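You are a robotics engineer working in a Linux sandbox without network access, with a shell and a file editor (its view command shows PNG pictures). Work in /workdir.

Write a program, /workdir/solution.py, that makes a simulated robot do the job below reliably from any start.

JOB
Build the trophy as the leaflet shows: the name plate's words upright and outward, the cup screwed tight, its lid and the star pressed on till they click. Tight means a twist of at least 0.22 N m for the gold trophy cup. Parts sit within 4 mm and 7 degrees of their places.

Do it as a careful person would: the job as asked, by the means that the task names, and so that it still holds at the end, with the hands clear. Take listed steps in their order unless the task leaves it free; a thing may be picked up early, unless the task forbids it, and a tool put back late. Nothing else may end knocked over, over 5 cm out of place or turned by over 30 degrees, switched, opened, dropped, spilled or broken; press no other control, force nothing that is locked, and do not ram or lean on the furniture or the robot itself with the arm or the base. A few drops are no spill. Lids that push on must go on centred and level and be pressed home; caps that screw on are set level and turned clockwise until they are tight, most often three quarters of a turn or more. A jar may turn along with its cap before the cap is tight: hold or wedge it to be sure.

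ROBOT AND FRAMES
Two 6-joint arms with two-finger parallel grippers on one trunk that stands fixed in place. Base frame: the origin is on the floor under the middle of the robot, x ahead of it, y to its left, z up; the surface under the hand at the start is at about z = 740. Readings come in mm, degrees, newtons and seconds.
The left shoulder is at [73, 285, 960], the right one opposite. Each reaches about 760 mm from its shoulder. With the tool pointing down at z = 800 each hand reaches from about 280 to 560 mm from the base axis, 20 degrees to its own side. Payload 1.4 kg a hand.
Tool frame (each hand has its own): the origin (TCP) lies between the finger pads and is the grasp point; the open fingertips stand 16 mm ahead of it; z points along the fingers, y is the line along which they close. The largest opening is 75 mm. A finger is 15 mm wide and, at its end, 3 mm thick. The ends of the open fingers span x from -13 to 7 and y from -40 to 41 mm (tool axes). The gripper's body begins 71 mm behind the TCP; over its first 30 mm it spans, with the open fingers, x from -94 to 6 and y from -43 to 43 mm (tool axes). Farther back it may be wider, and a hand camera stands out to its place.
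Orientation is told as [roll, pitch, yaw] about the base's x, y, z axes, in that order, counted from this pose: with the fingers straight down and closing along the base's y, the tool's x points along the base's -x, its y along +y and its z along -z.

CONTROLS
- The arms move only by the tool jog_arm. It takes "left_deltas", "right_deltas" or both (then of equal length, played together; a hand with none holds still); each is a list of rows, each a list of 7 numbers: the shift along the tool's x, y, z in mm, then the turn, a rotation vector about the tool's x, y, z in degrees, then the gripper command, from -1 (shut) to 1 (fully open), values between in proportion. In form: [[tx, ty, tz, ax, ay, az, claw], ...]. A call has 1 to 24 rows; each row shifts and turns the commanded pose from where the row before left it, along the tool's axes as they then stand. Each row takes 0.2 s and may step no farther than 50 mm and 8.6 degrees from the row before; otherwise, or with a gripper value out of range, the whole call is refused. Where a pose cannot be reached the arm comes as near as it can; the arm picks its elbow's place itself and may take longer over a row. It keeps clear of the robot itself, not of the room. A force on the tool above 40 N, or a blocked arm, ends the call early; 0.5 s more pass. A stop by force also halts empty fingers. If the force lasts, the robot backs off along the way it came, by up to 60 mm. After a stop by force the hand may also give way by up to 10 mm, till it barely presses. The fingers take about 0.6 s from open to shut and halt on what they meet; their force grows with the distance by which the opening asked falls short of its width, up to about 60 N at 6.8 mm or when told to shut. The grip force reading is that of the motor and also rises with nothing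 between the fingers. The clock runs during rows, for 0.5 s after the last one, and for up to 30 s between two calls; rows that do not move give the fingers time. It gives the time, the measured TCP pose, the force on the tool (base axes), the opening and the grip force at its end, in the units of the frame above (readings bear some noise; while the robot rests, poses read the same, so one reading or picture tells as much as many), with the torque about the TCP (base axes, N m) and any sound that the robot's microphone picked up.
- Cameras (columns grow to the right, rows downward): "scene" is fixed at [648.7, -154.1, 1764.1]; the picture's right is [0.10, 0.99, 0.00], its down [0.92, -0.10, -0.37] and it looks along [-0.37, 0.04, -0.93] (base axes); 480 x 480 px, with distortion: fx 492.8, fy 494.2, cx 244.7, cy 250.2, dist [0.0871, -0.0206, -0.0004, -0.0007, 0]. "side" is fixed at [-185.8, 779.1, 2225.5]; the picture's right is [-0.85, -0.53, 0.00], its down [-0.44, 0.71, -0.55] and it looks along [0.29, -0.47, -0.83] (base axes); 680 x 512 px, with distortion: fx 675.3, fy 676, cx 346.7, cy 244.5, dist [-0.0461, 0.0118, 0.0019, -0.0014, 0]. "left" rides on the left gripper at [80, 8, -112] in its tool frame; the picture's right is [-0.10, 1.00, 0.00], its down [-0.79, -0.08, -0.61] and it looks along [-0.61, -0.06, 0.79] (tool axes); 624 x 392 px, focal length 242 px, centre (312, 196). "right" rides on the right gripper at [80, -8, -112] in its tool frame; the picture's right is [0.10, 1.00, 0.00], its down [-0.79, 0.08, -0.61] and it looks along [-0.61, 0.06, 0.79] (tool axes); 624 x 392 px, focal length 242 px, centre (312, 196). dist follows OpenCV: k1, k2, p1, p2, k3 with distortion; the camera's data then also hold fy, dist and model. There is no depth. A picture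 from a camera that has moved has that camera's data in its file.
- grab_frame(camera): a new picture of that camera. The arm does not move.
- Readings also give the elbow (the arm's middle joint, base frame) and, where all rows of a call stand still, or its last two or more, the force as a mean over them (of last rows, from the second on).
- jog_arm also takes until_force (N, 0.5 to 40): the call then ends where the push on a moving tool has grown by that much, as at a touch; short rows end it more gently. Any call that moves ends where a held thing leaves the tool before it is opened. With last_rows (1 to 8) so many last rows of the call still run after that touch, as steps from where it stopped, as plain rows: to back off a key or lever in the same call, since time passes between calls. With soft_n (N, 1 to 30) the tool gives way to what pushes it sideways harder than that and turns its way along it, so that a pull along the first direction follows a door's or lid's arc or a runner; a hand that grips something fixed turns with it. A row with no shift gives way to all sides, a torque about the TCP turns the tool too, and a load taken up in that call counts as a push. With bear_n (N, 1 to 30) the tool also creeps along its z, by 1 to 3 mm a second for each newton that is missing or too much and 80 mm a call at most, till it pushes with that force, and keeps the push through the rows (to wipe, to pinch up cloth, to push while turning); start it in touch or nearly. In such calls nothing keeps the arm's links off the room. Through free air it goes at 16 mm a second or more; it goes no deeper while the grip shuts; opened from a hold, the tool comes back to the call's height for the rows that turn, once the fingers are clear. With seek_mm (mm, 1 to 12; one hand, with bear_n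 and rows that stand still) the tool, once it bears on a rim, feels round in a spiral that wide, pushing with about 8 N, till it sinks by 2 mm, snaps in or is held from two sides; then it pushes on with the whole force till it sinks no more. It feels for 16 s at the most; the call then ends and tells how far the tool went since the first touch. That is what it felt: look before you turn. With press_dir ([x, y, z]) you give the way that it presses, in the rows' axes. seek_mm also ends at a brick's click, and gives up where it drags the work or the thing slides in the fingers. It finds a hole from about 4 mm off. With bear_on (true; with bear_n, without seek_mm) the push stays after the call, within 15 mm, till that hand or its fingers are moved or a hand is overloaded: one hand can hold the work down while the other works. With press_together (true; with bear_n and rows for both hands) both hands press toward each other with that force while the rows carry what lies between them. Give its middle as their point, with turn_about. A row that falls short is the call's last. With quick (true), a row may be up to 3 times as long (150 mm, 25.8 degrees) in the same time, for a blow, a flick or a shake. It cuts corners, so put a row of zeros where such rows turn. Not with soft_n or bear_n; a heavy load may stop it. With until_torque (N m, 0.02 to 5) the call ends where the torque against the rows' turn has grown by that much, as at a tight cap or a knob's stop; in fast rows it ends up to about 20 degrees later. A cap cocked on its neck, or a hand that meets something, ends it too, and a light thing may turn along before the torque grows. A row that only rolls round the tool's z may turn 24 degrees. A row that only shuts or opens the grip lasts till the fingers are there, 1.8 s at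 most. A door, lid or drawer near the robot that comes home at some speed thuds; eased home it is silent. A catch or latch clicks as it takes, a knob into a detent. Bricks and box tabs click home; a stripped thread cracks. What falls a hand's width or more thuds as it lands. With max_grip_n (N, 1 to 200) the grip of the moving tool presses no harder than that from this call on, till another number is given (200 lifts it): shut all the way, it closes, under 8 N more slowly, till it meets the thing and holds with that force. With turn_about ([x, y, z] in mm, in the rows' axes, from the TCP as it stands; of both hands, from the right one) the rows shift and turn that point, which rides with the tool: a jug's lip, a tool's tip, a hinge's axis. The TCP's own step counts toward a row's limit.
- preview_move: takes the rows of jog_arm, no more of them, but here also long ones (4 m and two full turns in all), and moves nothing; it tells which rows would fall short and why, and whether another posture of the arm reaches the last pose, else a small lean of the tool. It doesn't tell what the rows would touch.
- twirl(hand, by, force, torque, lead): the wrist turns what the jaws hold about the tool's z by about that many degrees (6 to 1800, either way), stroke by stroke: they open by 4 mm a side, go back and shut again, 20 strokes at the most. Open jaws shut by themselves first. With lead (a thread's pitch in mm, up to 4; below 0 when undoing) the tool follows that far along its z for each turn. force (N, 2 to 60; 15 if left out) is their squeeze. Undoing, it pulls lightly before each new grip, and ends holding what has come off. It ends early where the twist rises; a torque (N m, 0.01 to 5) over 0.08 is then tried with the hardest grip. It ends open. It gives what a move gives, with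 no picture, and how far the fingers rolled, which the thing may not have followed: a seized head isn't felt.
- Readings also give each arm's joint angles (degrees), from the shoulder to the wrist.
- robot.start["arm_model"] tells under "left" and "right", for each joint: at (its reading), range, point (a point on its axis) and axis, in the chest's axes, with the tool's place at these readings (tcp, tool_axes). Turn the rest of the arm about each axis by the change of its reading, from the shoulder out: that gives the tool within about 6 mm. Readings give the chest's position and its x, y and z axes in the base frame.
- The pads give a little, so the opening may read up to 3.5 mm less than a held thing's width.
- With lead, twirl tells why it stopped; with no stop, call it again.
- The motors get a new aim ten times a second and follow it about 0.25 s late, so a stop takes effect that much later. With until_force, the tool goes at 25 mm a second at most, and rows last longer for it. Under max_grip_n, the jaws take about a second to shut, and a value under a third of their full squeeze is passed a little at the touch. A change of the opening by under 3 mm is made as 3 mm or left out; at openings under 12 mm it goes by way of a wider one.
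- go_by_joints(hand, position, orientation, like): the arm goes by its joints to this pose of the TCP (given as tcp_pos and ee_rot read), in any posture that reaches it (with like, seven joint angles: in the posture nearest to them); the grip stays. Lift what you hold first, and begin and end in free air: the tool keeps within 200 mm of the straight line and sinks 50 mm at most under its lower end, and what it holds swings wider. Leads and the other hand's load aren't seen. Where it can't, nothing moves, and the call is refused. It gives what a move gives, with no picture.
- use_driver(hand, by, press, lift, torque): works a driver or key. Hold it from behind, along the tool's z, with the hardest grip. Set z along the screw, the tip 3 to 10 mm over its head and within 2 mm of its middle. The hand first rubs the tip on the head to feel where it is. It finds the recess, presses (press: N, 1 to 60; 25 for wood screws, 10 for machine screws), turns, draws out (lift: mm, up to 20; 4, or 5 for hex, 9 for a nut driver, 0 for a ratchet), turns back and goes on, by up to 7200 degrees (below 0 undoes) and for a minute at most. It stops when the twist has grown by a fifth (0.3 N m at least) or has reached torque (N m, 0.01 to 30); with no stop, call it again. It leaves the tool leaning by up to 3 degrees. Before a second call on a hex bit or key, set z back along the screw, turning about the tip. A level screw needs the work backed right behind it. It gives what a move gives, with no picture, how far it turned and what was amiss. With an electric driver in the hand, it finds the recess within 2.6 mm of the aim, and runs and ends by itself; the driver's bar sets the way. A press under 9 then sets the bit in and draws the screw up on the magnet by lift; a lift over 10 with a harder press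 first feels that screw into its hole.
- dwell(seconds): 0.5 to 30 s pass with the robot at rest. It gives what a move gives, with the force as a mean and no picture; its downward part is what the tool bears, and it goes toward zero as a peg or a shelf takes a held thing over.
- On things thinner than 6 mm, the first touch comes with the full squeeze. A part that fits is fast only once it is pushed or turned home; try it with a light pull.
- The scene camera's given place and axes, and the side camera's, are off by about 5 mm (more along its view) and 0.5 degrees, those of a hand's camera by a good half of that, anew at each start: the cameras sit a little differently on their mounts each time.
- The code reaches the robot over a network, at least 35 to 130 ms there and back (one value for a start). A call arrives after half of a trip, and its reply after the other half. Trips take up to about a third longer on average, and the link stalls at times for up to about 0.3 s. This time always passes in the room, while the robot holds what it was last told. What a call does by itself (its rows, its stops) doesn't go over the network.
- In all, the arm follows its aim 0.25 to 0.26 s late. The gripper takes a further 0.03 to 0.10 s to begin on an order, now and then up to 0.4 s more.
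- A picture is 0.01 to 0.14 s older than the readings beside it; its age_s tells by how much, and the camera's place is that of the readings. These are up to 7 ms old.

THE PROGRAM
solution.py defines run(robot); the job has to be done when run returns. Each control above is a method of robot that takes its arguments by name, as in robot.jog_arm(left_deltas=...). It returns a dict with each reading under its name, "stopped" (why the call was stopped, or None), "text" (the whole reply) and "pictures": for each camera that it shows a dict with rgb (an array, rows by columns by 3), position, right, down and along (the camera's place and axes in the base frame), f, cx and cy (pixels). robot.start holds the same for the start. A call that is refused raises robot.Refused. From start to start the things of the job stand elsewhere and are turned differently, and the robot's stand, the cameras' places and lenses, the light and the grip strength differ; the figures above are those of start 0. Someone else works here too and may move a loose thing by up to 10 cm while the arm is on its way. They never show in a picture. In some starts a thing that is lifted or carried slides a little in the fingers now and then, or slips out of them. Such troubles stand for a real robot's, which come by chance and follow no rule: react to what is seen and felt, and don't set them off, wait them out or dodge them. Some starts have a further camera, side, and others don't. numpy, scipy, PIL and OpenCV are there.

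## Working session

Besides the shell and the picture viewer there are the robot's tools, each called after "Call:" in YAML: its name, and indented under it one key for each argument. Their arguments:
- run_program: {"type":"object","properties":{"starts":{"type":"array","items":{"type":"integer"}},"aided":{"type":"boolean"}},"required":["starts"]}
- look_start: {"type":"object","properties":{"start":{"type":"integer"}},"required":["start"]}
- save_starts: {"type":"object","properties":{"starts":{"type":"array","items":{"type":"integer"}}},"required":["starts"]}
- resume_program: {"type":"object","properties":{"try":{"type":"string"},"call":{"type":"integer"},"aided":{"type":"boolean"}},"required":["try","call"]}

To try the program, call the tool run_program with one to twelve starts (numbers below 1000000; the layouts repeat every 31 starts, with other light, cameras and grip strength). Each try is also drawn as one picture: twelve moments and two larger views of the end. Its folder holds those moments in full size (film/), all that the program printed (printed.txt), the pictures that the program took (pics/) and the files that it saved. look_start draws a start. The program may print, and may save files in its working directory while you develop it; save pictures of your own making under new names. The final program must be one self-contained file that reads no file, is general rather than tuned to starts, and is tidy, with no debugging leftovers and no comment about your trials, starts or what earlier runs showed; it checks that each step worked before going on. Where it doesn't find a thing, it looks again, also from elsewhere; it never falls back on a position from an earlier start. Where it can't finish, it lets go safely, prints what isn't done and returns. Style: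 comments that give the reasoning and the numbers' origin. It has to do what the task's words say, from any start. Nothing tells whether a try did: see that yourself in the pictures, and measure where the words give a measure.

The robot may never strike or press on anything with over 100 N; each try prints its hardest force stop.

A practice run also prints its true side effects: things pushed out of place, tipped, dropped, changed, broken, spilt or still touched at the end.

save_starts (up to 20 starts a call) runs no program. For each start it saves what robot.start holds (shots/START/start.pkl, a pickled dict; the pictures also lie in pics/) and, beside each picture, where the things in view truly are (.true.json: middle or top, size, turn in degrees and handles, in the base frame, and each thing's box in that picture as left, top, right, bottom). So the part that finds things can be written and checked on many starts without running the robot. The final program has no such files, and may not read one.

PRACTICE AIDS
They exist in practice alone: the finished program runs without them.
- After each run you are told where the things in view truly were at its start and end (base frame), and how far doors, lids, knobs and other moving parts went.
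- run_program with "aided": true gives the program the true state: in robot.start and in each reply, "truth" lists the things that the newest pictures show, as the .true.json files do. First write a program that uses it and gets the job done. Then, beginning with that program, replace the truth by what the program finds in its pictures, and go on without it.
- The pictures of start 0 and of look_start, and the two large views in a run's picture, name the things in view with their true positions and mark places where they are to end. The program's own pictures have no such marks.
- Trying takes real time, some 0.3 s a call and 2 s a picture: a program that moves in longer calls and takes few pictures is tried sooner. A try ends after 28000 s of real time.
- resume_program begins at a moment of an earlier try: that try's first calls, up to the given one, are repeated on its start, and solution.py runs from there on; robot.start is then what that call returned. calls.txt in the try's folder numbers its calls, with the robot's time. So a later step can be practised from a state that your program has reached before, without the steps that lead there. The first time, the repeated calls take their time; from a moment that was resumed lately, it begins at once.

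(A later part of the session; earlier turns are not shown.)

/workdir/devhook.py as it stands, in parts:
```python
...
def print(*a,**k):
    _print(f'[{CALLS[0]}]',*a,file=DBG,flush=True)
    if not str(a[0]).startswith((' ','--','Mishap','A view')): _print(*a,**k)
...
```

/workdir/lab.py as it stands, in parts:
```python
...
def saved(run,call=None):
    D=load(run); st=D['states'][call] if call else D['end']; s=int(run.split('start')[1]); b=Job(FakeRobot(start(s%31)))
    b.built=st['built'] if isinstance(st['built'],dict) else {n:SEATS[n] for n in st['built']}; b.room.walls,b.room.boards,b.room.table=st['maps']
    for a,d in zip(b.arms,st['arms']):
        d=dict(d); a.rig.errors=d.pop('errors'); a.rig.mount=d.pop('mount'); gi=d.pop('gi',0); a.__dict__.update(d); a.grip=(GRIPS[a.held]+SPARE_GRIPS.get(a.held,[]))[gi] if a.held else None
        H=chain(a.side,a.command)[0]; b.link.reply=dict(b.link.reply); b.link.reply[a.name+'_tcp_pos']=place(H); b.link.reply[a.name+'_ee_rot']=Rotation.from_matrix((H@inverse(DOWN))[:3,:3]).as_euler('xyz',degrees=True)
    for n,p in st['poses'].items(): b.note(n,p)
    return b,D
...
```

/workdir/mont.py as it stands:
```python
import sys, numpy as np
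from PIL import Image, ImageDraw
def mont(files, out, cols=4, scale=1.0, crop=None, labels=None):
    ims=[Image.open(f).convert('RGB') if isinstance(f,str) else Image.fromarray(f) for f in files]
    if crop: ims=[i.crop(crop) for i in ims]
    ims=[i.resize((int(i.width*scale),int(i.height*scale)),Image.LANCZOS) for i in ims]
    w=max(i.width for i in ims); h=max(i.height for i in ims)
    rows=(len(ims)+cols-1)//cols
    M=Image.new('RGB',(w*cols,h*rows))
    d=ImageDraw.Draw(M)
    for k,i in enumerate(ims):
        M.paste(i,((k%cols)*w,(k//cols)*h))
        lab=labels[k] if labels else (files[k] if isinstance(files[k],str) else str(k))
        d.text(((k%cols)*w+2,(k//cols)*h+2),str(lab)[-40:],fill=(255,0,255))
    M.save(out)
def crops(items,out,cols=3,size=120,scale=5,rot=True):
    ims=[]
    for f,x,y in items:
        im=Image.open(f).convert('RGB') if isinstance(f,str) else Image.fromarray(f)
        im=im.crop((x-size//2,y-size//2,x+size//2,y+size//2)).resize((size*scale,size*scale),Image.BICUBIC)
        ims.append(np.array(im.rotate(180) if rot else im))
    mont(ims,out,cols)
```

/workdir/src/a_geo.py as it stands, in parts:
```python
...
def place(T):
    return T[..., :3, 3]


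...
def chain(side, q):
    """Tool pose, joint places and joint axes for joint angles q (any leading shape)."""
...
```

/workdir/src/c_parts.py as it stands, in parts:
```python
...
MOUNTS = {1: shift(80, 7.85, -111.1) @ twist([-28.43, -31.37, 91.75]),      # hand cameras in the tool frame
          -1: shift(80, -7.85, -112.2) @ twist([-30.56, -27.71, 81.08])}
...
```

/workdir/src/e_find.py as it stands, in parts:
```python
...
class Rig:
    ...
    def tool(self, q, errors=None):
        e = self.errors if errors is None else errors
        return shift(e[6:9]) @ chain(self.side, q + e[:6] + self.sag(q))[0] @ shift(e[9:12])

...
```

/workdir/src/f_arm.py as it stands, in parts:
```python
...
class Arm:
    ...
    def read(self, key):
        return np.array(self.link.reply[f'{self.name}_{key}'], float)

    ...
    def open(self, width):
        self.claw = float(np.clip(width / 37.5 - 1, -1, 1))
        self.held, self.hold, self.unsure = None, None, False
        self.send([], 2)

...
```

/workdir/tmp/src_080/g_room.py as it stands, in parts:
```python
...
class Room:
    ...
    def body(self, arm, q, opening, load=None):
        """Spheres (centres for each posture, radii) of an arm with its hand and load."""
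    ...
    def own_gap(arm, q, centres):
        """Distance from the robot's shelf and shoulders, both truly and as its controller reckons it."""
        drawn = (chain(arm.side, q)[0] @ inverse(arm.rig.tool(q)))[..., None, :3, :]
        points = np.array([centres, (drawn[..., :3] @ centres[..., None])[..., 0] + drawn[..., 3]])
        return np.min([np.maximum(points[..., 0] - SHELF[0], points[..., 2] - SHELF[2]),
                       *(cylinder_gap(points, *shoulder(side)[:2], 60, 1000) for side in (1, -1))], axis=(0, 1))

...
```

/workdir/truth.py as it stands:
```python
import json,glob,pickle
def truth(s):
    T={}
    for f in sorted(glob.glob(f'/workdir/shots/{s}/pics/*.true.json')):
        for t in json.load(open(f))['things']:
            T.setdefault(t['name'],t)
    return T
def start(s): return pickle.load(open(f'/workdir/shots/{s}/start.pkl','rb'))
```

Call:
run_program:
  starts: [4093,4096,4099,4102,4105,4108]
  aided: true

```text
start 4093: the program ran to its end; ended at 892 s after 604 calls; force stops 0; side effects: none; picture: runs/082_start4093/film.png
truly, at the start (base frame, mm): trophy base middle [224.0, -150.0, 824.0], turned 44.0 degrees; silver name plate middle [503.0, 53.0, 763.0], turned -122.0 degrees; white marble drum middle [286.0, 10.0, 749.0], turned 126.0 degrees; gold column dish middle [229.0, -316.0, 746.0], turned -61.0 degrees; blue column middle [481.0, -102.0, 775.0], turned 111.0 degrees; silver column top middle [361.0, -159.0, 748.0], turned -65.0 degrees; gold cup stem middle [290.0, 170.0, 754.0], turned 14.0 degrees; gold trophy cup middle [366.0, -302.0, 769.0], turned 15.0 degrees; gold cup lid middle [474.0, -217.0, 755.0], turned -163.0 degrees; red star middle [491.0, 161.0, 746.0], turned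 47.0 degrees; parts stand middle [490.0, 31.0, 747.0], turned -122.0 degrees; leaflet middle [675.0, -186.0, 873.0], turned -89.0 degrees
truly, at the end (base frame, mm): trophy base middle [261.0, -99.0, 824.0], turned -177.0 degrees; silver name plate middle [258.0, -55.0, 764.0], turned -177.0 degrees; white marble drum middle [261.0, -101.0, 779.0], turned 124.0 degrees; gold column dish middle [260.0, -101.0, 794.0], turned -75.0 degrees; blue column middle [260.0, -101.0, 827.0], turned 126.0 degrees; silver column top middle [260.0, -101.0, 864.0], turned -46.0 degrees; gold cup stem middle [261.0, -101.0, 886.0], turned -73.0 degrees; gold trophy cup middle [261.0, -101.0, 933.0], turned 57.0 degrees; gold cup lid middle [474.0, -217.0, 755.0], turned -163.0 degrees; red star middle [491.0, 161.0, 746.0], turned 47.0 degrees
ALL DONE

start 4096: the program ran to its end; ended at 1130 s after 755 calls; force stops 0; side effects: none; picture: runs/082_start4096/film.png
truly, at the start (base frame, mm): trophy base middle [280.0, -112.0, 824.0], turned -68.0 degrees; silver name plate middle [452.0, 154.0, 763.0], turned -88.0 degrees; white marble drum middle [384.0, 172.0, 749.0], turned 93.0 degrees; gold column dish middle [462.0, -328.0, 746.0], turned -117.0 degrees; blue column middle [265.0, 433.0, 775.0], turned 2.0 degrees; silver column top middle [451.0, -88.0, 748.0], turned 149.0 degrees; gold cup stem middle [216.0, 178.0, 754.0], turned -50.0 degrees; gold trophy cup middle [402.0, -167.0, 769.0], turned -88.0 degrees; gold cup lid middle [330.0, 5.0, 755.0], turned 27.0 degrees; red star middle [468.0, 3.0, 746.0], turned 60.0 degrees; parts stand middle [454.0, 129.0, 747.0], turned -88.0 degrees
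truly, at the end (base frame, mm): trophy base middle [261.0, -114.0, 824.0], turned -179.0 degrees; silver name plate middle [260.0, -70.0, 764.0], turned -179.0 degrees; white marble drum middle [261.0, -116.0, 779.0], turned 110.0 degrees; gold column dish middle [261.0, -116.0, 794.0], turned -67.0 degrees; blue column middle [261.0, -117.0, 827.0], turned -88.0 degrees; silver column top middle [261.0, -117.0, 864.0], turned 165.0 degrees; gold cup stem middle [261.0, -116.0, 886.0], turned 23.0 degrees; gold trophy cup middle [261.0, -116.0, 933.0], turned -33.0 degrees; gold cup lid middle [330.0, 5.0, 755.0], turned 27.0 degrees; red star middle [468.0, 3.0, 746.0], turned 60.0 degrees; parts stand middle [453.0, 129.0, 747.0], turned -88.0 degrees
ALL DONE

start 4099: the program ran to its end; ended at 932 s after 602 calls; force stops 0; side effects: none; picture: runs/082_start4099/film.png
truly, at the start (base frame, mm): trophy base middle [500.0, -76.0, 824.0], turned -135.0 degrees; silver name plate middle [705.0, 24.0, 763.0], turned -120.0 degrees; white marble drum middle [520.0, 194.0, 749.0], turned -67.0 degrees; gold column dish middle [486.0, -213.0, 746.0], turned 164.0 degrees; blue column middle [610.0, -115.0, 775.0], turned -48.0 degrees; silver column top middle [354.0, -416.0, 748.0], turned -174.0 degrees; gold cup stem middle [430.0, -153.0, 754.0], turned 48.0 degrees; gold trophy cup middle [554.0, 47.0, 769.0], turned -149.0 degrees; gold cup lid middle [344.0, 4.0, 755.0], turned 115.0 degrees; red star middle [375.0, -92.0, 746.0], turned -45.0 degrees; leaflet middle [738.0, -272.0, 873.0], turned -146.0 degrees
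truly, at the end (base frame, mm): trophy base middle [282.0, -174.0, 824.0], turned -165.0 degrees; silver name plate middle [270.0, -132.0, 764.0], turned -165.0 degrees; white marble drum middle [283.0, -176.0, 779.0], turned -79.0 degrees; gold column dish middle [283.0, -176.0, 794.0], turned 177.0 degrees; blue column middle [284.0, -177.0, 827.0], turned -33.0 degrees; silver column top middle [283.0, -177.0, 864.0], turned -129.0 degrees; gold cup stem middle [283.0, -177.0, 886.0], turned -80.0 degrees; gold trophy cup middle [283.0, -177.0, 933.0], turned 35.0 degrees; gold cup lid middle [344.0, 4.0, 755.0], turned 115.0 degrees; red star middle [375.0, -92.0, 746.0], turned -45.0 degrees; ribbon spool middle [382.0, -693.0, 754.0], turned -128.0 degrees
ALL DONE

start 4102: the program ran to its end; ended at 1076 s after 689 calls; force stops 0; side effects: none; picture: runs/082_start4102/film.png
truly, at the start (base frame, mm): trophy base middle [545.0, -64.0, 824.0], turned -177.0 degrees; silver name plate middle [635.0, 188.0, 763.0], turned -92.0 degrees; white marble drum middle [395.0, 49.0, 749.0], turned 31.0 degrees; gold column dish middle [401.0, -56.0, 746.0], turned 87.0 degrees; blue column middle [438.0, 237.0, 775.0], turned 73.0 degrees; silver column top middle [525.0, -343.0, 748.0], turned 171.0 degrees; gold cup stem middle [499.0, 141.0, 754.0], turned 50.0 degrees; gold trophy cup middle [550.0, 66.0, 769.0], turned 164.0 degrees; gold cup lid middle [511.0, -221.0, 755.0], turned -90.0 degrees; red star middle [584.0, 316.0, 746.0], turned 112.0 degrees
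truly, at the end (base frame, mm): trophy base middle [401.0, 193.0, 824.0], turned -106.0 degrees; silver name plate middle [358.0, 205.0, 764.0], turned -106.0 degrees; white marble drum middle [404.0, 193.0, 779.0], turned 46.0 degrees; gold column dish middle [403.0, 193.0, 794.0], turned 137.0 degrees; blue column middle [403.0, 192.0, 827.0], turned 58.0 degrees; silver column top middle [404.0, 192.0, 864.0], turned -146.0 degrees; gold cup stem middle [404.0, 192.0, 886.0], turned 57.0 degrees; gold trophy cup middle [404.0, 192.0, 933.0], turned 142.0 degrees; gold cup lid middle [511.0, -221.0, 755.0], turned -90.0 degrees; red star middle [584.0, 316.0, 746.0], turned 112.0 degrees
ALL DONE

start 4105: the program ran to its end; ended at 1013 s after 643 calls; force stops 0; side effects: none; picture: runs/082_start4105/film.png
truly, at the start (base frame, mm): trophy base middle [587.0, 61.0, 824.0], turned -32.0 degrees; silver name plate middle [577.0, 260.0, 763.0], turned -88.0 degrees; white marble drum middle [483.0, 336.0, 749.0], turned 107.0 degrees; gold column dish middle [548.0, -61.0, 746.0], turned 89.0 degrees; blue column middle [475.0, 133.0, 775.0], turned 23.0 degrees; silver column top middle [560.0, -187.0, 748.0], turned -173.0 degrees; gold cup stem middle [351.0, 108.0, 754.0], turned 27.0 degrees; gold trophy cup middle [388.0, -242.0, 769.0], turned 19.0 degrees; gold cup lid middle [572.0, -286.0, 755.0], turned -120.0 degrees; red star middle [677.0, 272.0, 746.0], turned -20.0 degrees; parts stand middle [578.0, 235.0, 747.0], turned -88.0 degrees
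truly, at the end (base frame, mm): trophy base middle [345.0, -109.0, 824.0], turned -149.0 degrees; silver name plate middle [323.0, -71.0, 764.0], turned -149.0 degrees; white marble drum middle [345.0, -111.0, 779.0], turned 63.0 degrees; gold column dish middle [346.0, -111.0, 794.0], turned 92.0 degrees; blue column middle [347.0, -111.0, 827.0], turned 9.0 degrees; silver column top middle [346.0, -111.0, 864.0], turned -158.0 degrees; gold cup stem middle [345.0, -112.0, 886.0], turned -114.0 degrees; gold trophy cup middle [346.0, -111.0, 933.0], turned -130.0 degrees; gold cup lid middle [572.0, -286.0, 755.0], turned -120.0 degrees; red star middle [677.0, 272.0, 746.0], turned -20.0 degrees; parts stand middle [577.0, 235.0, 747.0], turned -88.0 degrees
ALL DONE

start 4108: the program ran to its end; ended at 1158 s after 738 calls; force stops 0; side effects: none; picture: runs/082_start4108/film.png
truly, at the start (base frame, mm): trophy base middle [575.0, 62.0, 824.0], turned 148.0 degrees; silver name plate middle [407.0, 200.0, 763.0], turned -46.0 degrees; white marble drum middle [521.0, -100.0, 749.0], turned 31.0 degrees; gold column dish middle [586.0, -242.0, 746.0], turned -36.0 degrees; blue column middle [327.0, -6.0, 775.0], turned 137.0 degrees; silver column top middle [706.0, -102.0, 748.0], turned -116.0 degrees; gold cup stem middle [430.0, -69.0, 754.0], turned 152.0 degrees; gold trophy cup middle [450.0, -191.0, 769.0], turned 48.0 degrees; gold cup lid middle [484.0, -5.0, 755.0], turned -157.0 degrees; red star middle [275.0, 55.0, 746.0], turned -30.0 degrees; parts stand middle [424.0, 182.0, 747.0], turned -46.0 degrees
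truly, at the end (base frame, mm): trophy base middle [282.0, 175.0, 824.0], turned -15.0 degrees; silver name plate middle [270.0, 133.0, 764.0], turned -15.0 degrees; white marble drum middle [283.0, 177.0, 779.0], turned 46.0 degrees; gold column dish middle [282.0, 177.0, 794.0], turned 1.0 degrees; blue column middle [282.0, 177.0, 827.0], turned 151.0 degrees; silver column top middle [282.0, 177.0, 864.0], turned -75.0 degrees; gold cup stem middle [282.0, 177.0, 886.0], turned 101.0 degrees; gold trophy cup middle [282.0, 178.0, 933.0], turned -169.0 degrees; gold cup lid middle [484.0, -5.0, 755.0], turned -158.0 degrees; red star middle [275.0, 55.0, 746.0], turned -30.0 degrees; stock carton middle [382.0, 622.0, 785.0], turned -52.0 degrees; parts stand middle [423.0, 181.0, 747.0], turned -46.0 degrees
ALL DONE
```

```bash
cd /workdir; cat > tmp/dropsum.py <<'EOF'
import sys,re,glob
for f in sorted(glob.glob(f'runs/{sys.argv[1]}_*/dbg.txt')):
    print('==',f[5:-8])
    for l in open(f):
        if 'noted' in l: print('  ',re.sub(r'\s+',' ',l.strip())[:110])
        elif 'Mishap' in l and 'on purpose' not in l: print('  ',l.strip()[:110])
        elif 'way up' in l and float(l.split()[-1])>float(l.split()[-2])-.1: print('  ',l.strip())
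        elif 'move base' in l and int(l[1:l.index(']')])>160: print('  ',l.strip()[:70])
EOF
python tmp/dropsum.py 082
```

```text
== 082_start4093
   [249] Mishap: the dish cannot be held out.
   [265] noted dish [ 438.1 -421.06 746. ] 0 truly [444.0, -418.0, 746.0] 0
   [404] Mishap: the top cannot be held out.
   [420] noted top [ 439.48 -420.93 748. ] 0 truly [446.0, -418.0, 748.0] 0
   [488] noted stem [362.19 -45.51 754. ] 0 truly [364.0, -45.0, 754.0] 0
   [550] noted cup [378.69 -22.27 764.77] 66 truly [380.0, -22.0, 764.0] 66
== 082_start4096
   [210] Mishap: the dish cannot be held out.
   [220] noted dish [ 460.08 -299.31 746. ] 0 truly [465.0, -297.0, 746.0] 0
   [263] Mishap: the column is not where it was.
   [280] noted column [267.24 356.8 775. ] 0 truly [272.0, 352.0, 775.0] 0
   [413] Mishap: the top cannot be held out.
   [426] noted top [ 464.65 -299.1 748. ] 0 truly [471.0, -297.0, 748.0] 0
   [488] noted stem [208.97 180.64 754. ] 0 truly [214.0, 178.0, 754.0] 0
   [558] Mishap: the stem is caught on the way down.
   [576] noted stem [ 322.92 -397.85 754. ] 0 truly [332.0, -396.0, 754.0] 0
   [688] noted cup [ 276.43 -238.9 764.77] 66 truly [281.0, -233.0, 764.0] 68
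== 082_start4099
   [236] Mishap: the dish cannot be held out.
   [252] noted dish [ 320.29 -601.7 746. ] 0 truly [319.0, -596.0, 746.0] 0
   [379] Mishap: the top cannot be held out.
   [389] noted top [ 443.87 -419.2 748. ] 0 truly [441.0, -419.0, 748.0] 0
   [455] noted stem [453.17 -66.07 754. ] 0 truly [454.0, -68.0, 754.0] 0
   [541] noted cup [507.63 -46.21 764.77] 66 truly [507.0, -49.0, 765.0] 68
== 082_start4102
   [232] Mishap: the dish cannot be held out.
   [244] noted dish [379.7 -61.42 746. ] 0 truly [384.0, -65.0, 746.0] 0
   [307] Mishap: the column is not where it was.
   [324] noted column [373.6 -7.47 775. ] 0 truly [377.0, -12.0, 775.0] 0
   [415] Mishap: the top cannot be held out.
   [425] noted top [380.23 -59.76 748. ] 0 truly [384.0, -65.0, 748.0] 0
   [535]   move base right 8.1 [400. 200. 740.] -105.00000000000001 39.99
   [556] noted stem [ 380.98 -367.76 754.19] 99 truly [384.0, -370.0, 753.0] 99
   [645] noted cup [415.95 287.35 764.77] 66 truly [420.0, 281.0, 764.0] 66
== 082_start4105
   [232] Mishap: the dish cannot be held out.
   [249] noted dish [ 445.26 -421.65 746. ] 0 truly [448.0, -416.0, 746.0] 0
   [402] Mishap: the top cannot be held out.
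   [416] noted top [ 445.47 -421.35 748. ] 0 truly [449.0, -418.0, 748.0] 0
   [483] noted stem [433.56 -50.44 754. ] 0 truly [438.0, -49.0, 754.0] 0
   [546] noted cup [404.59 27.53 764.77] 66 truly [410.0, 28.0, 764.0] 66
== 082_start4108
   [77] Mishap: the left arm stopped: left hand out of reach, approached as far as the arm can.
   [82] Mishap: the left arm stopped: left hand out of reach, approached as far as the arm can.
   [87] Mishap: the left arm stopped: left hand out of reach, approached as far as the arm can.
   [92] Mishap: the left arm stopped: left hand out of reach, approached as far as the arm can.
   [111] noted plate [408.09 201.76 763. ] 0 truly [407.0, 200.0, 763.0] 2
   [312] Mishap: the dish cannot be held out.
   [327] noted dish [441.4 421.09 746. ] 0 truly [438.0, 418.0, 746.0] 0
   [488] Mishap: the top cannot be held out.
   [503] noted top [442.03 420.98 748. ] 0 truly [439.0, 418.0, 748.0] 0
   [585] noted stem [237.49 282.19 754. ] 0 truly [234.0, 270.0, 754.0] 0
   [672] noted cup [457.54 55.68 764.77] 66 truly [456.0, 54.0, 764.0] 66
```

```bash
cd /workdir; awk '/kit found/{f=1} f{print} /^\[13[0-9]\]/{exit}' runs/082_start4108/dbg.txt | cut -c1-230 | grep -v "sight" | head -40; sed -n '/^7[0-9]\b/p;/^8[0-4]\b/p' runs/082_start4108/calls.txt | cut -c1-200; sed -n 85,154p src/a_geo.py
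```

```text
[55] -- kit found call 55 clock 102.0 cpu 43
[55]   move base left 31.5 [280. 180. 740.] 135.0 29.999999999999993
[65]     shut base 5.0 [-2.27  1.2  -5.4 ] [0.19 0.32 0.41]
[67]     hold base 0.41 [-0.44  3.78  0.96] [-0.13  0.42 -0.  ] 5.0
[70]     hold base 0.43 [ 0.07 -0.27  0.91] [-0.13 -0.23  0.24] 5.0
[76]    call 76 ["left hand out of reach, approached as far as the arm can: row 5 (row 5: the arm would meet the robot's body; short by 10.0 mm and 0.0 degrees)"]
[77] Mishap: the left arm stopped: left hand out of reach, approached as far as the arm can.
[77]  insert_plate>turn_base_for_plate>move>set_down>let_go>withdraw>line>_traced>follow>send
[78]   truth base [279.0, 177.0, 824.0] y135 t0 | plate [407.0, 200.0, 763.0] y-46 t2 | drum [521.0, -100.0, 749.0] y31 t0 | dish [586.0, -242.0, 746.0] y-36 t0 | column [327.0, -6.0, 775.0] y137 t0 | top [706.0, -102.0, 748.0] y-
[78] -- mishap call 78 clock 167.6 cpu 44
[81]    call 81 ["left hand out of reach, approached as far as the arm can: row 1 (row 1: the arm would meet the robot's body; short by 17.0 mm and 0.0 degrees)"]
[82] Mishap: the left arm stopped: left hand out of reach, approached as far as the arm can.
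[82]  rec>recover>retreat>let_go>withdraw>line>_traced>follow>send
[83]   truth base [279.0, 177.0, 824.0] y135 t0 | plate [407.0, 200.0, 763.0] y-46 t2 | drum [521.0, -100.0, 749.0] y31 t0 | dish [586.0, -242.0, 746.0] y-36 t0 | column [327.0, -6.0, 775.0] y137 t0 | top [706.0, -102.0, 748.0] y-
[83] -- mishap call 83 clock 169.8 cpu 44
[86]    call 86 ["left hand out of reach, approached as far as the arm can: row 1 (row 1: the arm would meet the robot's body; short by 17.0 mm and 0.0 degrees)"]
[87] Mishap: the left arm stopped: left hand out of reach, approached as far as the arm can.
[87]  rec>recover>retreat>let_go>withdraw>line>_traced>follow>send
[88]   truth base [279.0, 177.0, 824.0] y135 t0 | plate [407.0, 200.0, 763.0] y-46 t2 | drum [521.0, -100.0, 749.0] y31 t0 | dish [586.0, -242.0, 746.0] y-36 t0 | column [327.0, -6.0, 775.0] y137 t0 | top [706.0, -102.0, 748.0] y-
[88] -- mishap call 88 clock 172.1 cpu 44
[91]    call 91 ["left hand out of reach, approached as far as the arm can: row 1 (row 1: the arm would meet the robot's body; short by 18.0 mm and 0.0 degrees)"]
[92] Mishap: the left arm stopped: left hand out of reach, approached as far as the arm can.
[92]  rec>recover>retreat>let_go>withdraw>line>_traced>follow>send
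[93]   truth base [279.0, 177.0, 824.0] y135 t0 | plate [407.0, 200.0, 763.0] y-46 t2 | drum [521.0, -100.0, 749.0] y31 t0 | dish [586.0, -242.0, 746.0] y-36 t0 | column [327.0, -6.0, 775.0] y137 t0 | top [706.0, -102.0, 748.0] y-
[93] -- mishap call 93 clock 174.4 cpu 44
[100]     seated plate 0.85 0.0 0.65 [-0.14  1.38 -5.96]
[102]     seated plate 0.0 0.0 0.0 [-0. -0.  0.]
[104]     seated plate 0.0 0.0 0.0 [-0. -0.  0.]
[104]     stock ['plate'] {}
[107]     seated plate 0.78 0.0 0.66 [  0.01   0.36 -13.  ]
[109]     seated plate 0.62 0.0 0.57 [ -0.     0.4  -14.36]
[111]     seated plate 0.93 0.0 0.77 [ -0.01   0.44 -14.96]
[111]     rests [(array([428.95, 233.29, 741.  ]), 0, np.float64(1.3)), (array([417.67, 214.73, 757.85]), 7, np.float64(1.66)), (array([408.09, 201.76, 763.  ]), 90, np.float64(3.44))]
[111]     stock ['plate'] {'plate': array([408.09, 201.76, 744.  ])}
[111]   noted plate [408.09 201.76 763.  ] 0 truly [407.0, 200.0, 763.0] 2
[111]   move base left 1.4 [280. 180. 740.] -14.999999999999996 5.0
[121]     shut base 5.0 [-0.51  0.65  0.16] [0.22 0.13 0.04]
[123]     hold base 0.54 [-0.03 -3.33 -0.43] [0.24 0.67 0.18] 5.0
[126]     hold base 0.52 [ 0.59 -0.19 -1.31] [0.11 0.08 0.  ] 5.0
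70 158.1 s grab_frame
71 159.5 s jog_arm
72 160.5 s jog_arm
73 162.1 s jog_arm
74 163.5 s jog_arm
75 165.2 s jog_arm
76 166.8 s jog_arm
77 167.6 s go_by_joints
78 167.7 s grab_frame
79 169.0 s jog_arm
80 169.8 s jog_arm
81 170.0 s grab_frame
82 171.2 s jog_arm
83 172.1 s jog_arm
84 172.2 s grab_frame
    """The pose that part of the way from A to B."""
    return at(place(A) + part * (place(B) - place(A)), twist(part * rotvec(B @ inverse(A))) @ A)


def heading(vector):
    return np.degrees(np.arctan2(vector[1], vector[0]))


def angle(u, v):
    return np.degrees(np.arctan2(norm(np.cross(u, v)), np.dot(u, v)))


def aligning(u, v):
    """The least rotation that brings direction u onto direction v."""
    axis = np.cross(u, v)
    return twist(axis / max(norm(axis), 1e-12) * angle(u, v))


def wrap(degrees, period=360):
    return (degrees + period / 2) % period - period / 2


# ---------------------------------------------------------------------------------------------
# The arms' kinematics in closed form. Link lengths and joint ranges are those of
# robot.start["arm_model"], less its third joint, which is locked; the elbow is kept 8 degrees
# short of straight. side is 1 (left) or -1.
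# ---------------------------------------------------------------------------------------------

RANGES = np.array([[-148, 173], [-88, 118], [22, 175], [-88, 88], [2, 178], [-118, 118]], float)
UPPER_ARM, FOREARM, WRIST_DROP = 264.0, np.array([245.0, 0, 60]), 74.0
WRIST_TO_TCP = np.array([-44.0, 0, -166.3])


def shoulder(side):
    return np.array([60.0, 300.0 * side, 960.0])


def chain(side, q):
    """Tool pose, joint places and joint axes for joint angles q (any leading shape)."""
    q = np.moveaxis(np.asarray(q, float), -1, 0)
    links = [(shoulder(side), -side * Z, q[0]), (20 * X, Y, q[1]), (UPPER_ARM * Z, Y, q[2] - 90),
             (FOREARM, Y, q[3] - 90), (-WRIST_DROP * Z, side * X, q[4] - 90), (0 * Z, side * Z, q[5])]
    T, places, axes = np.eye(4), [], []
    for offset, axis, degrees in links:
        T = T @ shift(offset) @ turn(axis, degrees)
        places.append(place(T))
        axes.append(T[..., :3, :3] @ axis)
    return T @ shift(WRIST_TO_TCP) @ DOWN, np.stack(places, -2), np.stack(axes, -2)


def solve_joints(side, T):
    """Elbow-up joint angles for tool poses T (any leading shape); NaN where it is too far."""
    flange = T @ DOWN @ shift(-WRIST_TO_TCP)
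    x, y, z = np.moveaxis(place(flange) - shoulder(side), -1, 0)
    azimuth = np.degrees(np.arctan2(y, x))
    M = turn(Z, -azimuth) @ flange
    pitch = np.arctan2(M[..., 0, 2], M[..., 2, 2])
    swing = np.degrees(np.arcsin(np.clip(-M[..., 1, 2], -1, 1)))
    roll = np.degrees(np.arctan2(M[..., 1, 0], M[..., 1, 1]))
    out, up = np.hypot(x, y) - 20 + WRIST_DROP * np.sin(pitch), z + WRIST_DROP * np.cos(pitch)
    span, a, b = np.hypot(out, up), UPPER_ARM, norm(FOREARM)
    with np.errstate(invalid='ignore'):
        lean = np.degrees(np.arctan2(out, up) - np.arccos((a * a + span ** 2 - b * b) / (2 * a * span)))
        bend = np.degrees(np.arccos((span ** 2 - a * a - b * b) / (2 * a * b))) + heading(FOREARM[::2])
    return np.stack([-side * azimuth, lean, bend, np.degrees(pitch) - lean - bend + 180,
                     90 + side * swing, side * roll], -1)


def leeway(q):
    """Degrees left to the nearest joint limit; very negative where there is no solution."""
```

```bash
cd /workdir; cat > tmp/t4108.py <<'EOF'
from lab import *
b,D=saved('082_start4108',78)
arm=b.arms[0]
for m in D['moves']:
    if 74<=m['call']<=101 and m['arm']=='left':
        T=chain(1,m['motors'])[0]; G=chain(1,m['cmd'])[0]; P=arm.rig.tool(m['path'][-1])
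        print(m['call'],m['who'],'q',m['motors'].round(0),'tcp',place(T).round(0),'z',T[:3,2].round(2),'x',T[:3,0].round(2),'goal',place(P).round(0), 'cam',place(T@MOUNTS[1]).round(0))
        c,r=b.room.body(arm,m['motors'][None],arm.opening); g=(b.room.own_gap(arm,m['motors'][None],c)-r)[0]; k=g[:-8].argmin(); print('    own',g[:-8].min().round(),c[0,k].round(),r[k], 'links',g[-8:].round())
        pl=chain(1,m['motors'])[1]; print('    joints',pl.round().tolist())
EOF
python -c "
import sys; sys.path.insert(0,'/workdir'); exec(open('tmp/t4108.py').read())"; grep -h "robot's body\|meet" runs/0[6-8]*/dbg.txt | cut -c1-160 | sort | uniq -c | head; grep -l "out of reach, app" runs/0[6-8]*/dbg.txt runs/0[6-8]*/printed.txt
```

```text
74 press q [ 29. -15. 150.  17.  89.   0.] tcp [271. 180. 854.] z [ 0.41 -0.25 -0.88] x [-0.78  0.41 -0.48] goal [273. 179. 860.] cam [168. 248. 913.]
    own 26.0 [170. 248. 918.] 24.0 links [-19.  45. 108. 172. 140. 108.  86.  72.]
    joints [[60.0, 300.0, 960.0], [78.0, 290.0, 960.0], [16.0, 324.0, 1215.0], [207.0, 220.0, 1086.0], [238.0, 203.0, 1021.0], [238.0, 203.0, 1021.0]]
77 line q [ 28. -28. 146.  33.  89.   0.] tcp [249. 193. 896.] z [ 0.41 -0.25 -0.88] x [-0.78  0.41 -0.48] goal [245. 195. 913.] cam [146. 260. 955.]
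    own 11.0 [147. 261. 961.] 24.0 links [-24.  34.  94. 157. 136. 120. 104.  89.]
    joints [[60.0, 300.0, 960.0], [78.0, 290.0, 960.0], [-30.0, 349.0, 1194.0], [184.0, 233.0, 1128.0], [216.0, 216.0, 1063.0], [216.0, 216.0, 1063.0]]
82 line q [ 28. -28. 146.  33.  89.   0.] tcp [249. 193. 896.] z [ 0.41 -0.25 -0.88] x [-0.78  0.41 -0.48] goal [244. 197. 914.] cam [146. 261. 955.]
    own 11.0 [147. 261. 961.] 24.0 links [-24.  34.  94. 157. 136. 120. 104.  89.]
    joints [[60.0, 300.0, 960.0], [78.0, 290.0, 960.0], [-30.0, 348.0, 1194.0], [185.0, 233.0, 1128.0], [216.0, 216.0, 1063.0], [216.0, 216.0, 1063.0]]
87 line q [ 28. -28. 146.  33.  89.   0.] tcp [249. 193. 896.] z [ 0.41 -0.25 -0.88] x [-0.78  0.41 -0.48] goal [244. 197. 914.] cam [146. 260. 955.]
    own 11.0 [147. 261. 961.] 24.0 links [-24.  34.  94. 157. 136. 120. 104.  89.]
    joints [[60.0, 300.0, 960.0], [78.0, 290.0, 960.0], [-30.0, 349.0, 1194.0], [184.0, 233.0, 1128.0], [216.0, 216.0, 1063.0], [216.0, 216.0, 1063.0]]
92 line q [ 28. -28. 146.  33.  89.   0.] tcp [249. 193. 896.] z [ 0.41 -0.25 -0.88] x [-0.78  0.41 -0.48] goal [244. 197. 914.] cam [146. 260. 955.]
    own 11.0 [147. 261. 961.] 24.0 links [-24.  34.  94. 157. 136. 120. 104.  89.]
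    joints [[60.0, 300.0, 960.0], [78.0, 290.0, 960.0], [-30.0, 349.0, 1194.0], [184.0, 233.0, 1128.0], [216.0, 216.0, 1063.0], [216.0, 216.0, 1063.0]]
95 line q [ 29. -30. 136.  45.  89.   0.] tcp [247. 193. 945.] z [ 0.41 -0.25 -0.88] x [-0.77  0.42 -0.48] goal [250. 193. 951.] cam [ 144.  261. 1004.]
    own 10.0 [ 144.  262. 1009.] 24.0 links [-25.  31.  91. 154. 143. 141. 138. 131.]
    joints [[60.0, 300.0, 960.0], [78.0, 290.0, 960.0], [-39.0, 354.0, 1188.0], [183.0, 233.0, 1177.0], [214.0, 216.0, 1112.0], [214.0, 216.0, 1112.0]]
99 swing q [28. 12. 91. 73. 89.  1.] tcp [322. 157. 976.] z [ 0.05 -0.04 -1.  ] x [-0.89  0.45 -0.06] goal [323. 156. 980.] cam [ 249.  204. 1082.]
    own 137.0 [295. 122. 995.] 0.0 links [-18.  47. 112. 176. 189. 216. 254. 280.]
    joints [[60.0, 300.0, 960.0], [78.0, 291.0, 960.0], [127.0, 264.0, 1218.0], [350.0, 146.0, 1219.0], [353.0, 144.0, 1145.0], [353.0, 144.0, 1145.0]]
101 swing q [ 8. 21. 83. 63. 89.  1.] tcp [433. 241. 961.] z [ 0.22 -0.05 -0.97] x [-0.97  0.13 -0.22] goal [436. 243. 965.] cam [ 332.  265. 1051.]
    own 166.0 [ 331.  267. 1056.] 24.0 links [-20.  41. 105. 170. 193. 228. 272. 279.]
    joints [[60.0, 300.0, 960.0], [80.0, 297.0, 960.0], [173.0, 283.0, 1207.0], [423.0, 247.0, 1205.0], [439.0, 244.0, 1133.0], [439.0, 244.0, 1133.0]]
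      1 [1002]    call 1002 ["left hand out of reach, approached as far as the arm can: row 12 (row 12: the arm would meet the robot's body; short by 5.0 mm and 4.0 deg
      1 [1022]    call 1022 ["right hand out of reach, approached as far as the arm can: row 23 (row 23: the arm would meet the robot's body; short by 8.0 mm and 2.0 de
      1 [1046]    call 1046 ["left hand out of reach, approached as far as the arm can: row 13 (row 13: the arm would meet the robot's body; short by 5.0 mm and 5.0 deg
      1 [147]    call 147 ["left hand out of reach, approached as far as the arm can: row 2 (row 2: the arm would meet the robot's body; short by 3.0 mm and 0.0 degrees
      1 [215]    call 215 ["right hand out of reach, approached as far as the arm can: row 23 (row 23: the arm would meet the robot's body; short by 15.0 mm and 3.0 deg
      1 [217]    call 217 ["right hand out of reach, approached as far as the arm can: row 6 (row 6: the arm would meet the robot's body; short by 3.0 mm and 0.0 degree
      1 [221]    call 221 ["right hand out of reach, approached as far as the arm can: row 22 (row 22: the arm would meet the robot's body; short by 9.0 mm and 2.0 degr
      1 [264]    call 264 ["right hand out of reach, approached as far as the arm can: row 22 (row 22: the arm would meet the robot's body; short by 9.0 mm and 2.0 degr
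      1 [264]    call 264 ["right hand out of reach, approached as far as the arm can: row 23 (row 23: the arm would meet the robot's body; short by 16.0 mm and 4.0 deg
      1 [307]    call 307 ["right hand out of reach, approached as far as the arm can: row 22 (row 22: the arm would meet the robot's body; short by 9.0 mm and 2.0 degr
runs/065_start3/dbg.txt
runs/065_start4/dbg.txt
runs/075_start1/dbg.txt
runs/076_start16/dbg.txt
runs/076_start19/dbg.txt
runs/076_start28/dbg.txt
runs/076_start5/dbg.txt
runs/076_start6/dbg.txt
runs/080_start3114/dbg.txt
runs/081_start4113/dbg.txt
runs/081_start4119/dbg.txt
runs/082_start4108/dbg.txt
```

```bash
cd /workdir && ls && wc -l src/*.py && cat src/f_arm.py
```

```text
build.py
cal1.py
cal2.py
cal3.py
cal4.py
dev.py
dev2.py
devhook.py
dry.py
dry2.py
ed.py
ex1.py
ex10.py
ex11.py
ex12.py
ex13.py
ex14.py
ex15.py
ex16.py
ex2.py
ex3.py
ex4.py
ex5.py
ex6.py
ex7.py
ex8.py
ex9.py
kin.py
kin2.py
lab.py
mont.py
pics
runs
seg0.py
sh.py
shots
show.sh
solution.py
src
start0
summ.py
tmp
truth.py
vis0.py
x1.py
x10.py
x11.py
x12.py
x13.py
x14.py
x15.py
x16.py
x17.py
x18.py
x19.py
x2.py
x20.py
x3.py
x4.py
x5.py
x6.py
x7.py
x8.py
x9.py
   155 src/a_geo.py
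   163 src/b_shapes.py
    76 src/c_parts.py
   206 src/d_view.py
   253 src/e_find.py
   206 src/f_arm.py
   163 src/g_room.py
   417 src/h_bench.py
   451 src/i_hands.py
   474 src/j_job.py
    13 src/z_run.py
  2577 total


# ---------------------------------------------------------------------------------------------
# Moving one arm. Its joints are soft and stick, so moves are worked out joint by joint.
# ---------------------------------------------------------------------------------------------

class Trouble(Exception):
    """A step did not go as it should."""


class Surprise(Trouble):
    """A part lies otherwise than was planned for. It has been noted anew, so a new plan is all that it takes."""


class Link:
    """The robot and its newest readings."""

    def __init__(self, robot):
        self.robot, self.reply = robot, robot.start

    def call(self, control, **arguments):
        self.reply = getattr(self.robot, control)(**arguments)
        return self.reply


class Arm:
    # Measured per joint: the angle by which it stops short of its aim, the play of its gear
    # to either side, and its stiffness in N m per degree.
    DRAG = np.array([0.24, 0.4, 0.48, 0.5, 0.46, 0.39])
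    DRAG_PER_MM = np.array([0, 0.001, 0, 0, 0, 0])      # the shoulder's grows with the reach
    PLAY = np.array([0.13, 0.02, 0, 0, 0.09, 0.05])
    STIFFNESS = np.array([1.4, 1.4, 1.4, 0.175, 0.175, 0.175])
    SCATTER = np.array([0.12, 0.2, 0.2, 0.17, 0.14, 0.14])     # degrees by which its stop varies

    def __init__(self, link, name):
        self.link, self.name, self.side = link, name, 1 if name == 'left' else -1
        self.rig, self.table_hue = Rig(self.side), None
        self.held, self.hold = None, None       # the thing in the fingers and its pose in the tool frame
        self.grip, self.first_hold = None, None     # how it was gripped, and its pose then
        self.unsure = False                     # whether its present pose is in doubt
        self.claw, self.heard = 1.0, ''
        self.width = 0.0                        # the opening at which the jaws last came to a halt
        self.push = np.zeros(3)                 # force that the tool is to exert, in N
        self.bias, self.play = np.array([0, 0, 1.0, 0, 0, 0]), np.zeros(6)
        self.command = self.motors

    def read(self, key):
        return np.array(self.link.reply[f'{self.name}_{key}'], float)

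    @property
    def motors(self):
        rotation = Rotation.from_euler('xyz', self.read('ee_rot'), degrees=True).as_rotvec(degrees=True)
        return solve_joints(self.side, shift(self.read('tcp_pos')) @ twist(rotation) @ DOWN)

    @property
    def q(self):
        return self.motors + self.play

    @property
    def pose(self):
        return self.rig.tool(self.q)

    @property
    def opening(self):
        return float(self.read('opening'))

    @property
    def force(self):
        return np.array(self.link.reply.get(f'{self.name}_mean force', self.read('contact_force')), float)

    def resync(self):
        """Rows count from the commanded pose, which can't be read: this sets it to the present one."""
        self.command, self.push = self.motors, np.zeros(3)
        try:
            self.link.call('go_by_joints', hand=self.name, position=self.read('tcp_pos').tolist(),
                           orientation=self.read('ee_rot').tolist(), like=self.read('joint angles').tolist())
        except self.link.robot.Refused:
            pass

    def rows(self, commands):
        """The jog rows that lead through these joint commands, within a row's 50 mm and 8.6 degrees."""
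        rows = []
        for a, b in zip([self.command, *commands], commands):
            step = inverse(chain(self.side, a)[0]) @ chain(self.side, b)[0]
            count = int(max(norm(place(step)) / 42, norm(rotvec(step)) / 7.5)) + 1
            poses = chain(self.side, np.linspace(a, b, count + 1))[0]
            steps = inverse(poses[:-1]) @ poses[1:]
            rows += np.c_[place(steps), rotvec(steps), np.full(len(steps), self.claw)].tolist()
        return rows

    def send(self, commands, rest=1, **options):
        rows = self.rows(commands) + [[0, 0, 0, 0, 0, 0, self.claw]] * rest
        self.command = commands[-1] if len(commands) else self.command
        for first in range(0, len(rows), 24):
            before = self.motors
            reply = self.link.call('jog_arm', **{f'{self.name}_deltas': rows[first:first + 24]}, **options)
            self.play = np.clip(self.play - (self.motors - before), -self.PLAY, self.PLAY)
            self.heard += str(reply.get('heard') or '')
            short = [key for key in reply if key.startswith(self.name) and 'out of reach' in key]
            if reply['stopped'] or short:
                self.resync()
                raise Trouble(f'the {self.name} arm stopped: {reply["stopped"] or short[0]}')

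    def jacobian(self, q, point=(0, 0, 0)):
        """Shift of a point of the tool frame (mm) and turn of the tool (degrees) for a degree of each joint."""
        tool, places, axes = chain(self.side, q + self.rig.errors[:6])
        return np.c_[np.radians(np.cross(axes, carry(tool, point) - places)), axes].T

    def follow(self, path, free=True, rest=1):
        """Leads the joints through these angles, each aimed past its goal by its drag.

        In free air, part of what is left of the error goes into the tool's bias for the next moves.
        """
        start, last, motors = self.q, self.q, self.motors
        way, commands = np.zeros(6), []
        for q in path:
            moves = abs(q - last) > 0.1
            way, last = np.where(moves, np.sign(q - last), way), np.where(moves, q, last)
            J = self.jacobian(q)
            aim = last + (self.DRAG + self.DRAG_PER_MM * np.degrees(norm(J[:2, 0])) + self.PLAY) * way
            # A force is made by aiming each joint off by its share of the torque, so the tool stays put.
            trim = np.degrees(J[:3].T) / 1000 @ self.push / self.STIFFNESS
            trim += np.linalg.solve(J.T @ J + 0.1 * np.eye(6), J.T @ self.bias)
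            commands.append(np.where(way, aim, motors) + trim)
        self.send(commands, rest)
        if free:
            self.bias += 0.25 * J @ (np.clip(last - self.q, -0.8, 0.8) * (abs(self.q - start) > 0.2))

    def swing(self, corners, pace):
        """Goes through the joint angles in corners, starting and ending gently; pace in mm a row."""
        corners = np.vstack([self.q, corners])
        tools = chain(self.side, corners)[0]
        lengths = np.maximum(norm(np.diff(place(tools), axis=0), axis=1), 5 * abs(np.diff(corners, axis=0)).max(1))
        along = np.r_[0, np.cumsum(lengths + 1e-3)]
        stations = along[-1] * (1 - np.cos(np.linspace(0, np.pi, int(1.5 * along[-1] / pace) + 3)[1:])) / 2
        self.follow(np.array([np.interp(stations, along, column) for column in corners.T]).T)

    def line(self, *goals, pace=15, free=True):
        """Moves the tool straight to a goal pose; of several, at once to the first and then on through the rest."""
        corners, poses = goals if len(goals) > 1 else [self.pose, *goals], []
        for a, b in zip(corners, corners[1:]):
            count = int(max(norm(place(b) - place(a)), 2 * norm(rotvec(b @ inverse(a)))) / pace) + 1
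            poses += [between(a, b, k / count) for k in range(1, count + 1)]
        path = self.rig.joints(np.array([*goals[:-1][:1], *poses]))
        if leeway(path).min() < -1:
            raise Trouble(f'the {self.name} arm cannot reach that far')
        self.follow(path, free)

    def nudge(self, goal, point=None, pace=3, free=True, weights=(1, 1, 1, 0.6, 0.6, 0.3)):
        """A small move that brings a point of the tool frame where the goal pose puts it.

        Each joint that moves adds its scatter, so the set of joints is taken that promises the
        least error; weights count it in mm and degrees. Tells whether any move was worth making.
        """
        pose, point = self.pose, np.zeros(3) if point is None else point
        wanted = np.r_[carry(goal, point) - carry(pose, point), rotvec(goal @ inverse(pose))] * weights
        J = self.jacobian(self.q, point) * np.array(weights)[:, None]
        # Elbow and wrist stop less surely as the arm straightens.
        scatter = self.SCATTER * (1 + np.array([0, 0, 1, 1, 0, 0]) * (max(80 - self.q[2], 0) / 30) ** 2)
        options = []
        for used in itertools.product((0, 1), repeat=6):
            step = np.linalg.lstsq(J * used, wanted, rcond=None)[0]
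            if (abs(step) > 0.11).sum() == sum(used) and leeway(self.q + step) > min(0, leeway(self.q)) - 0.5:
                options.append((norm(J @ step - wanted) ** 2 + norm(J * used * scatter) ** 2, step))
        step = min(options, key=lambda option: option[0])[1]
        if abs(step).max() < 0.1:
            return False
        self.follow(np.linspace(self.q, self.q + step, int(norm(wanted[:3]) / pace) + 2)[1:], free)
        return True

    def settle(self, goal, point=None, tries=3, **options):
        """Gets as near to the goal pose as the joints' friction allows."""
        if norm(place(goal) - place(self.pose)) > 12 or norm(rotvec(goal @ inverse(self.pose))) > 4:
            self.line(goal)
        for _ in range(tries):
            if not self.nudge(goal, point, **options):
                break

    def press(self, newtons):
        """Bears down with that force, where the tool is."""
        self.push = -newtons * Z
        self.follow([self.q], free=False, rest=3)

    def open(self, width):
        self.claw = float(np.clip(width / 37.5 - 1, -1, 1))
        self.held, self.hold, self.unsure = None, None, False
        self.send([], 2)

    def shut(self, newtons):
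        # A joint that is still aimed past its goal would creep on at the jaws' jolt.
        self.follow([self.q], free=False, rest=0)
        self.claw = -1.0
        self.send([], 3, max_grip_n=newtons)
        self.width = self.opening
        return self.width

    def look(self):
        """A picture from the hand's camera, posed in the base frame, with the hand's own cover marked."""
        view = View(self.link.robot.grab_frame(camera=self.name)['pictures'][self.name], self.table_hue)
        view.reading, view.pose = self.q, self.rig.camera(self.q)
        return self.covered(view)

    def covered(self, view):
        view.cover = (fingers(self.opening, 1) + PALM).moved(view.pose @ inverse(self.rig.mount))
        view.paint(view.cover, view.labels, colour=UNSEEN)
        return view
```

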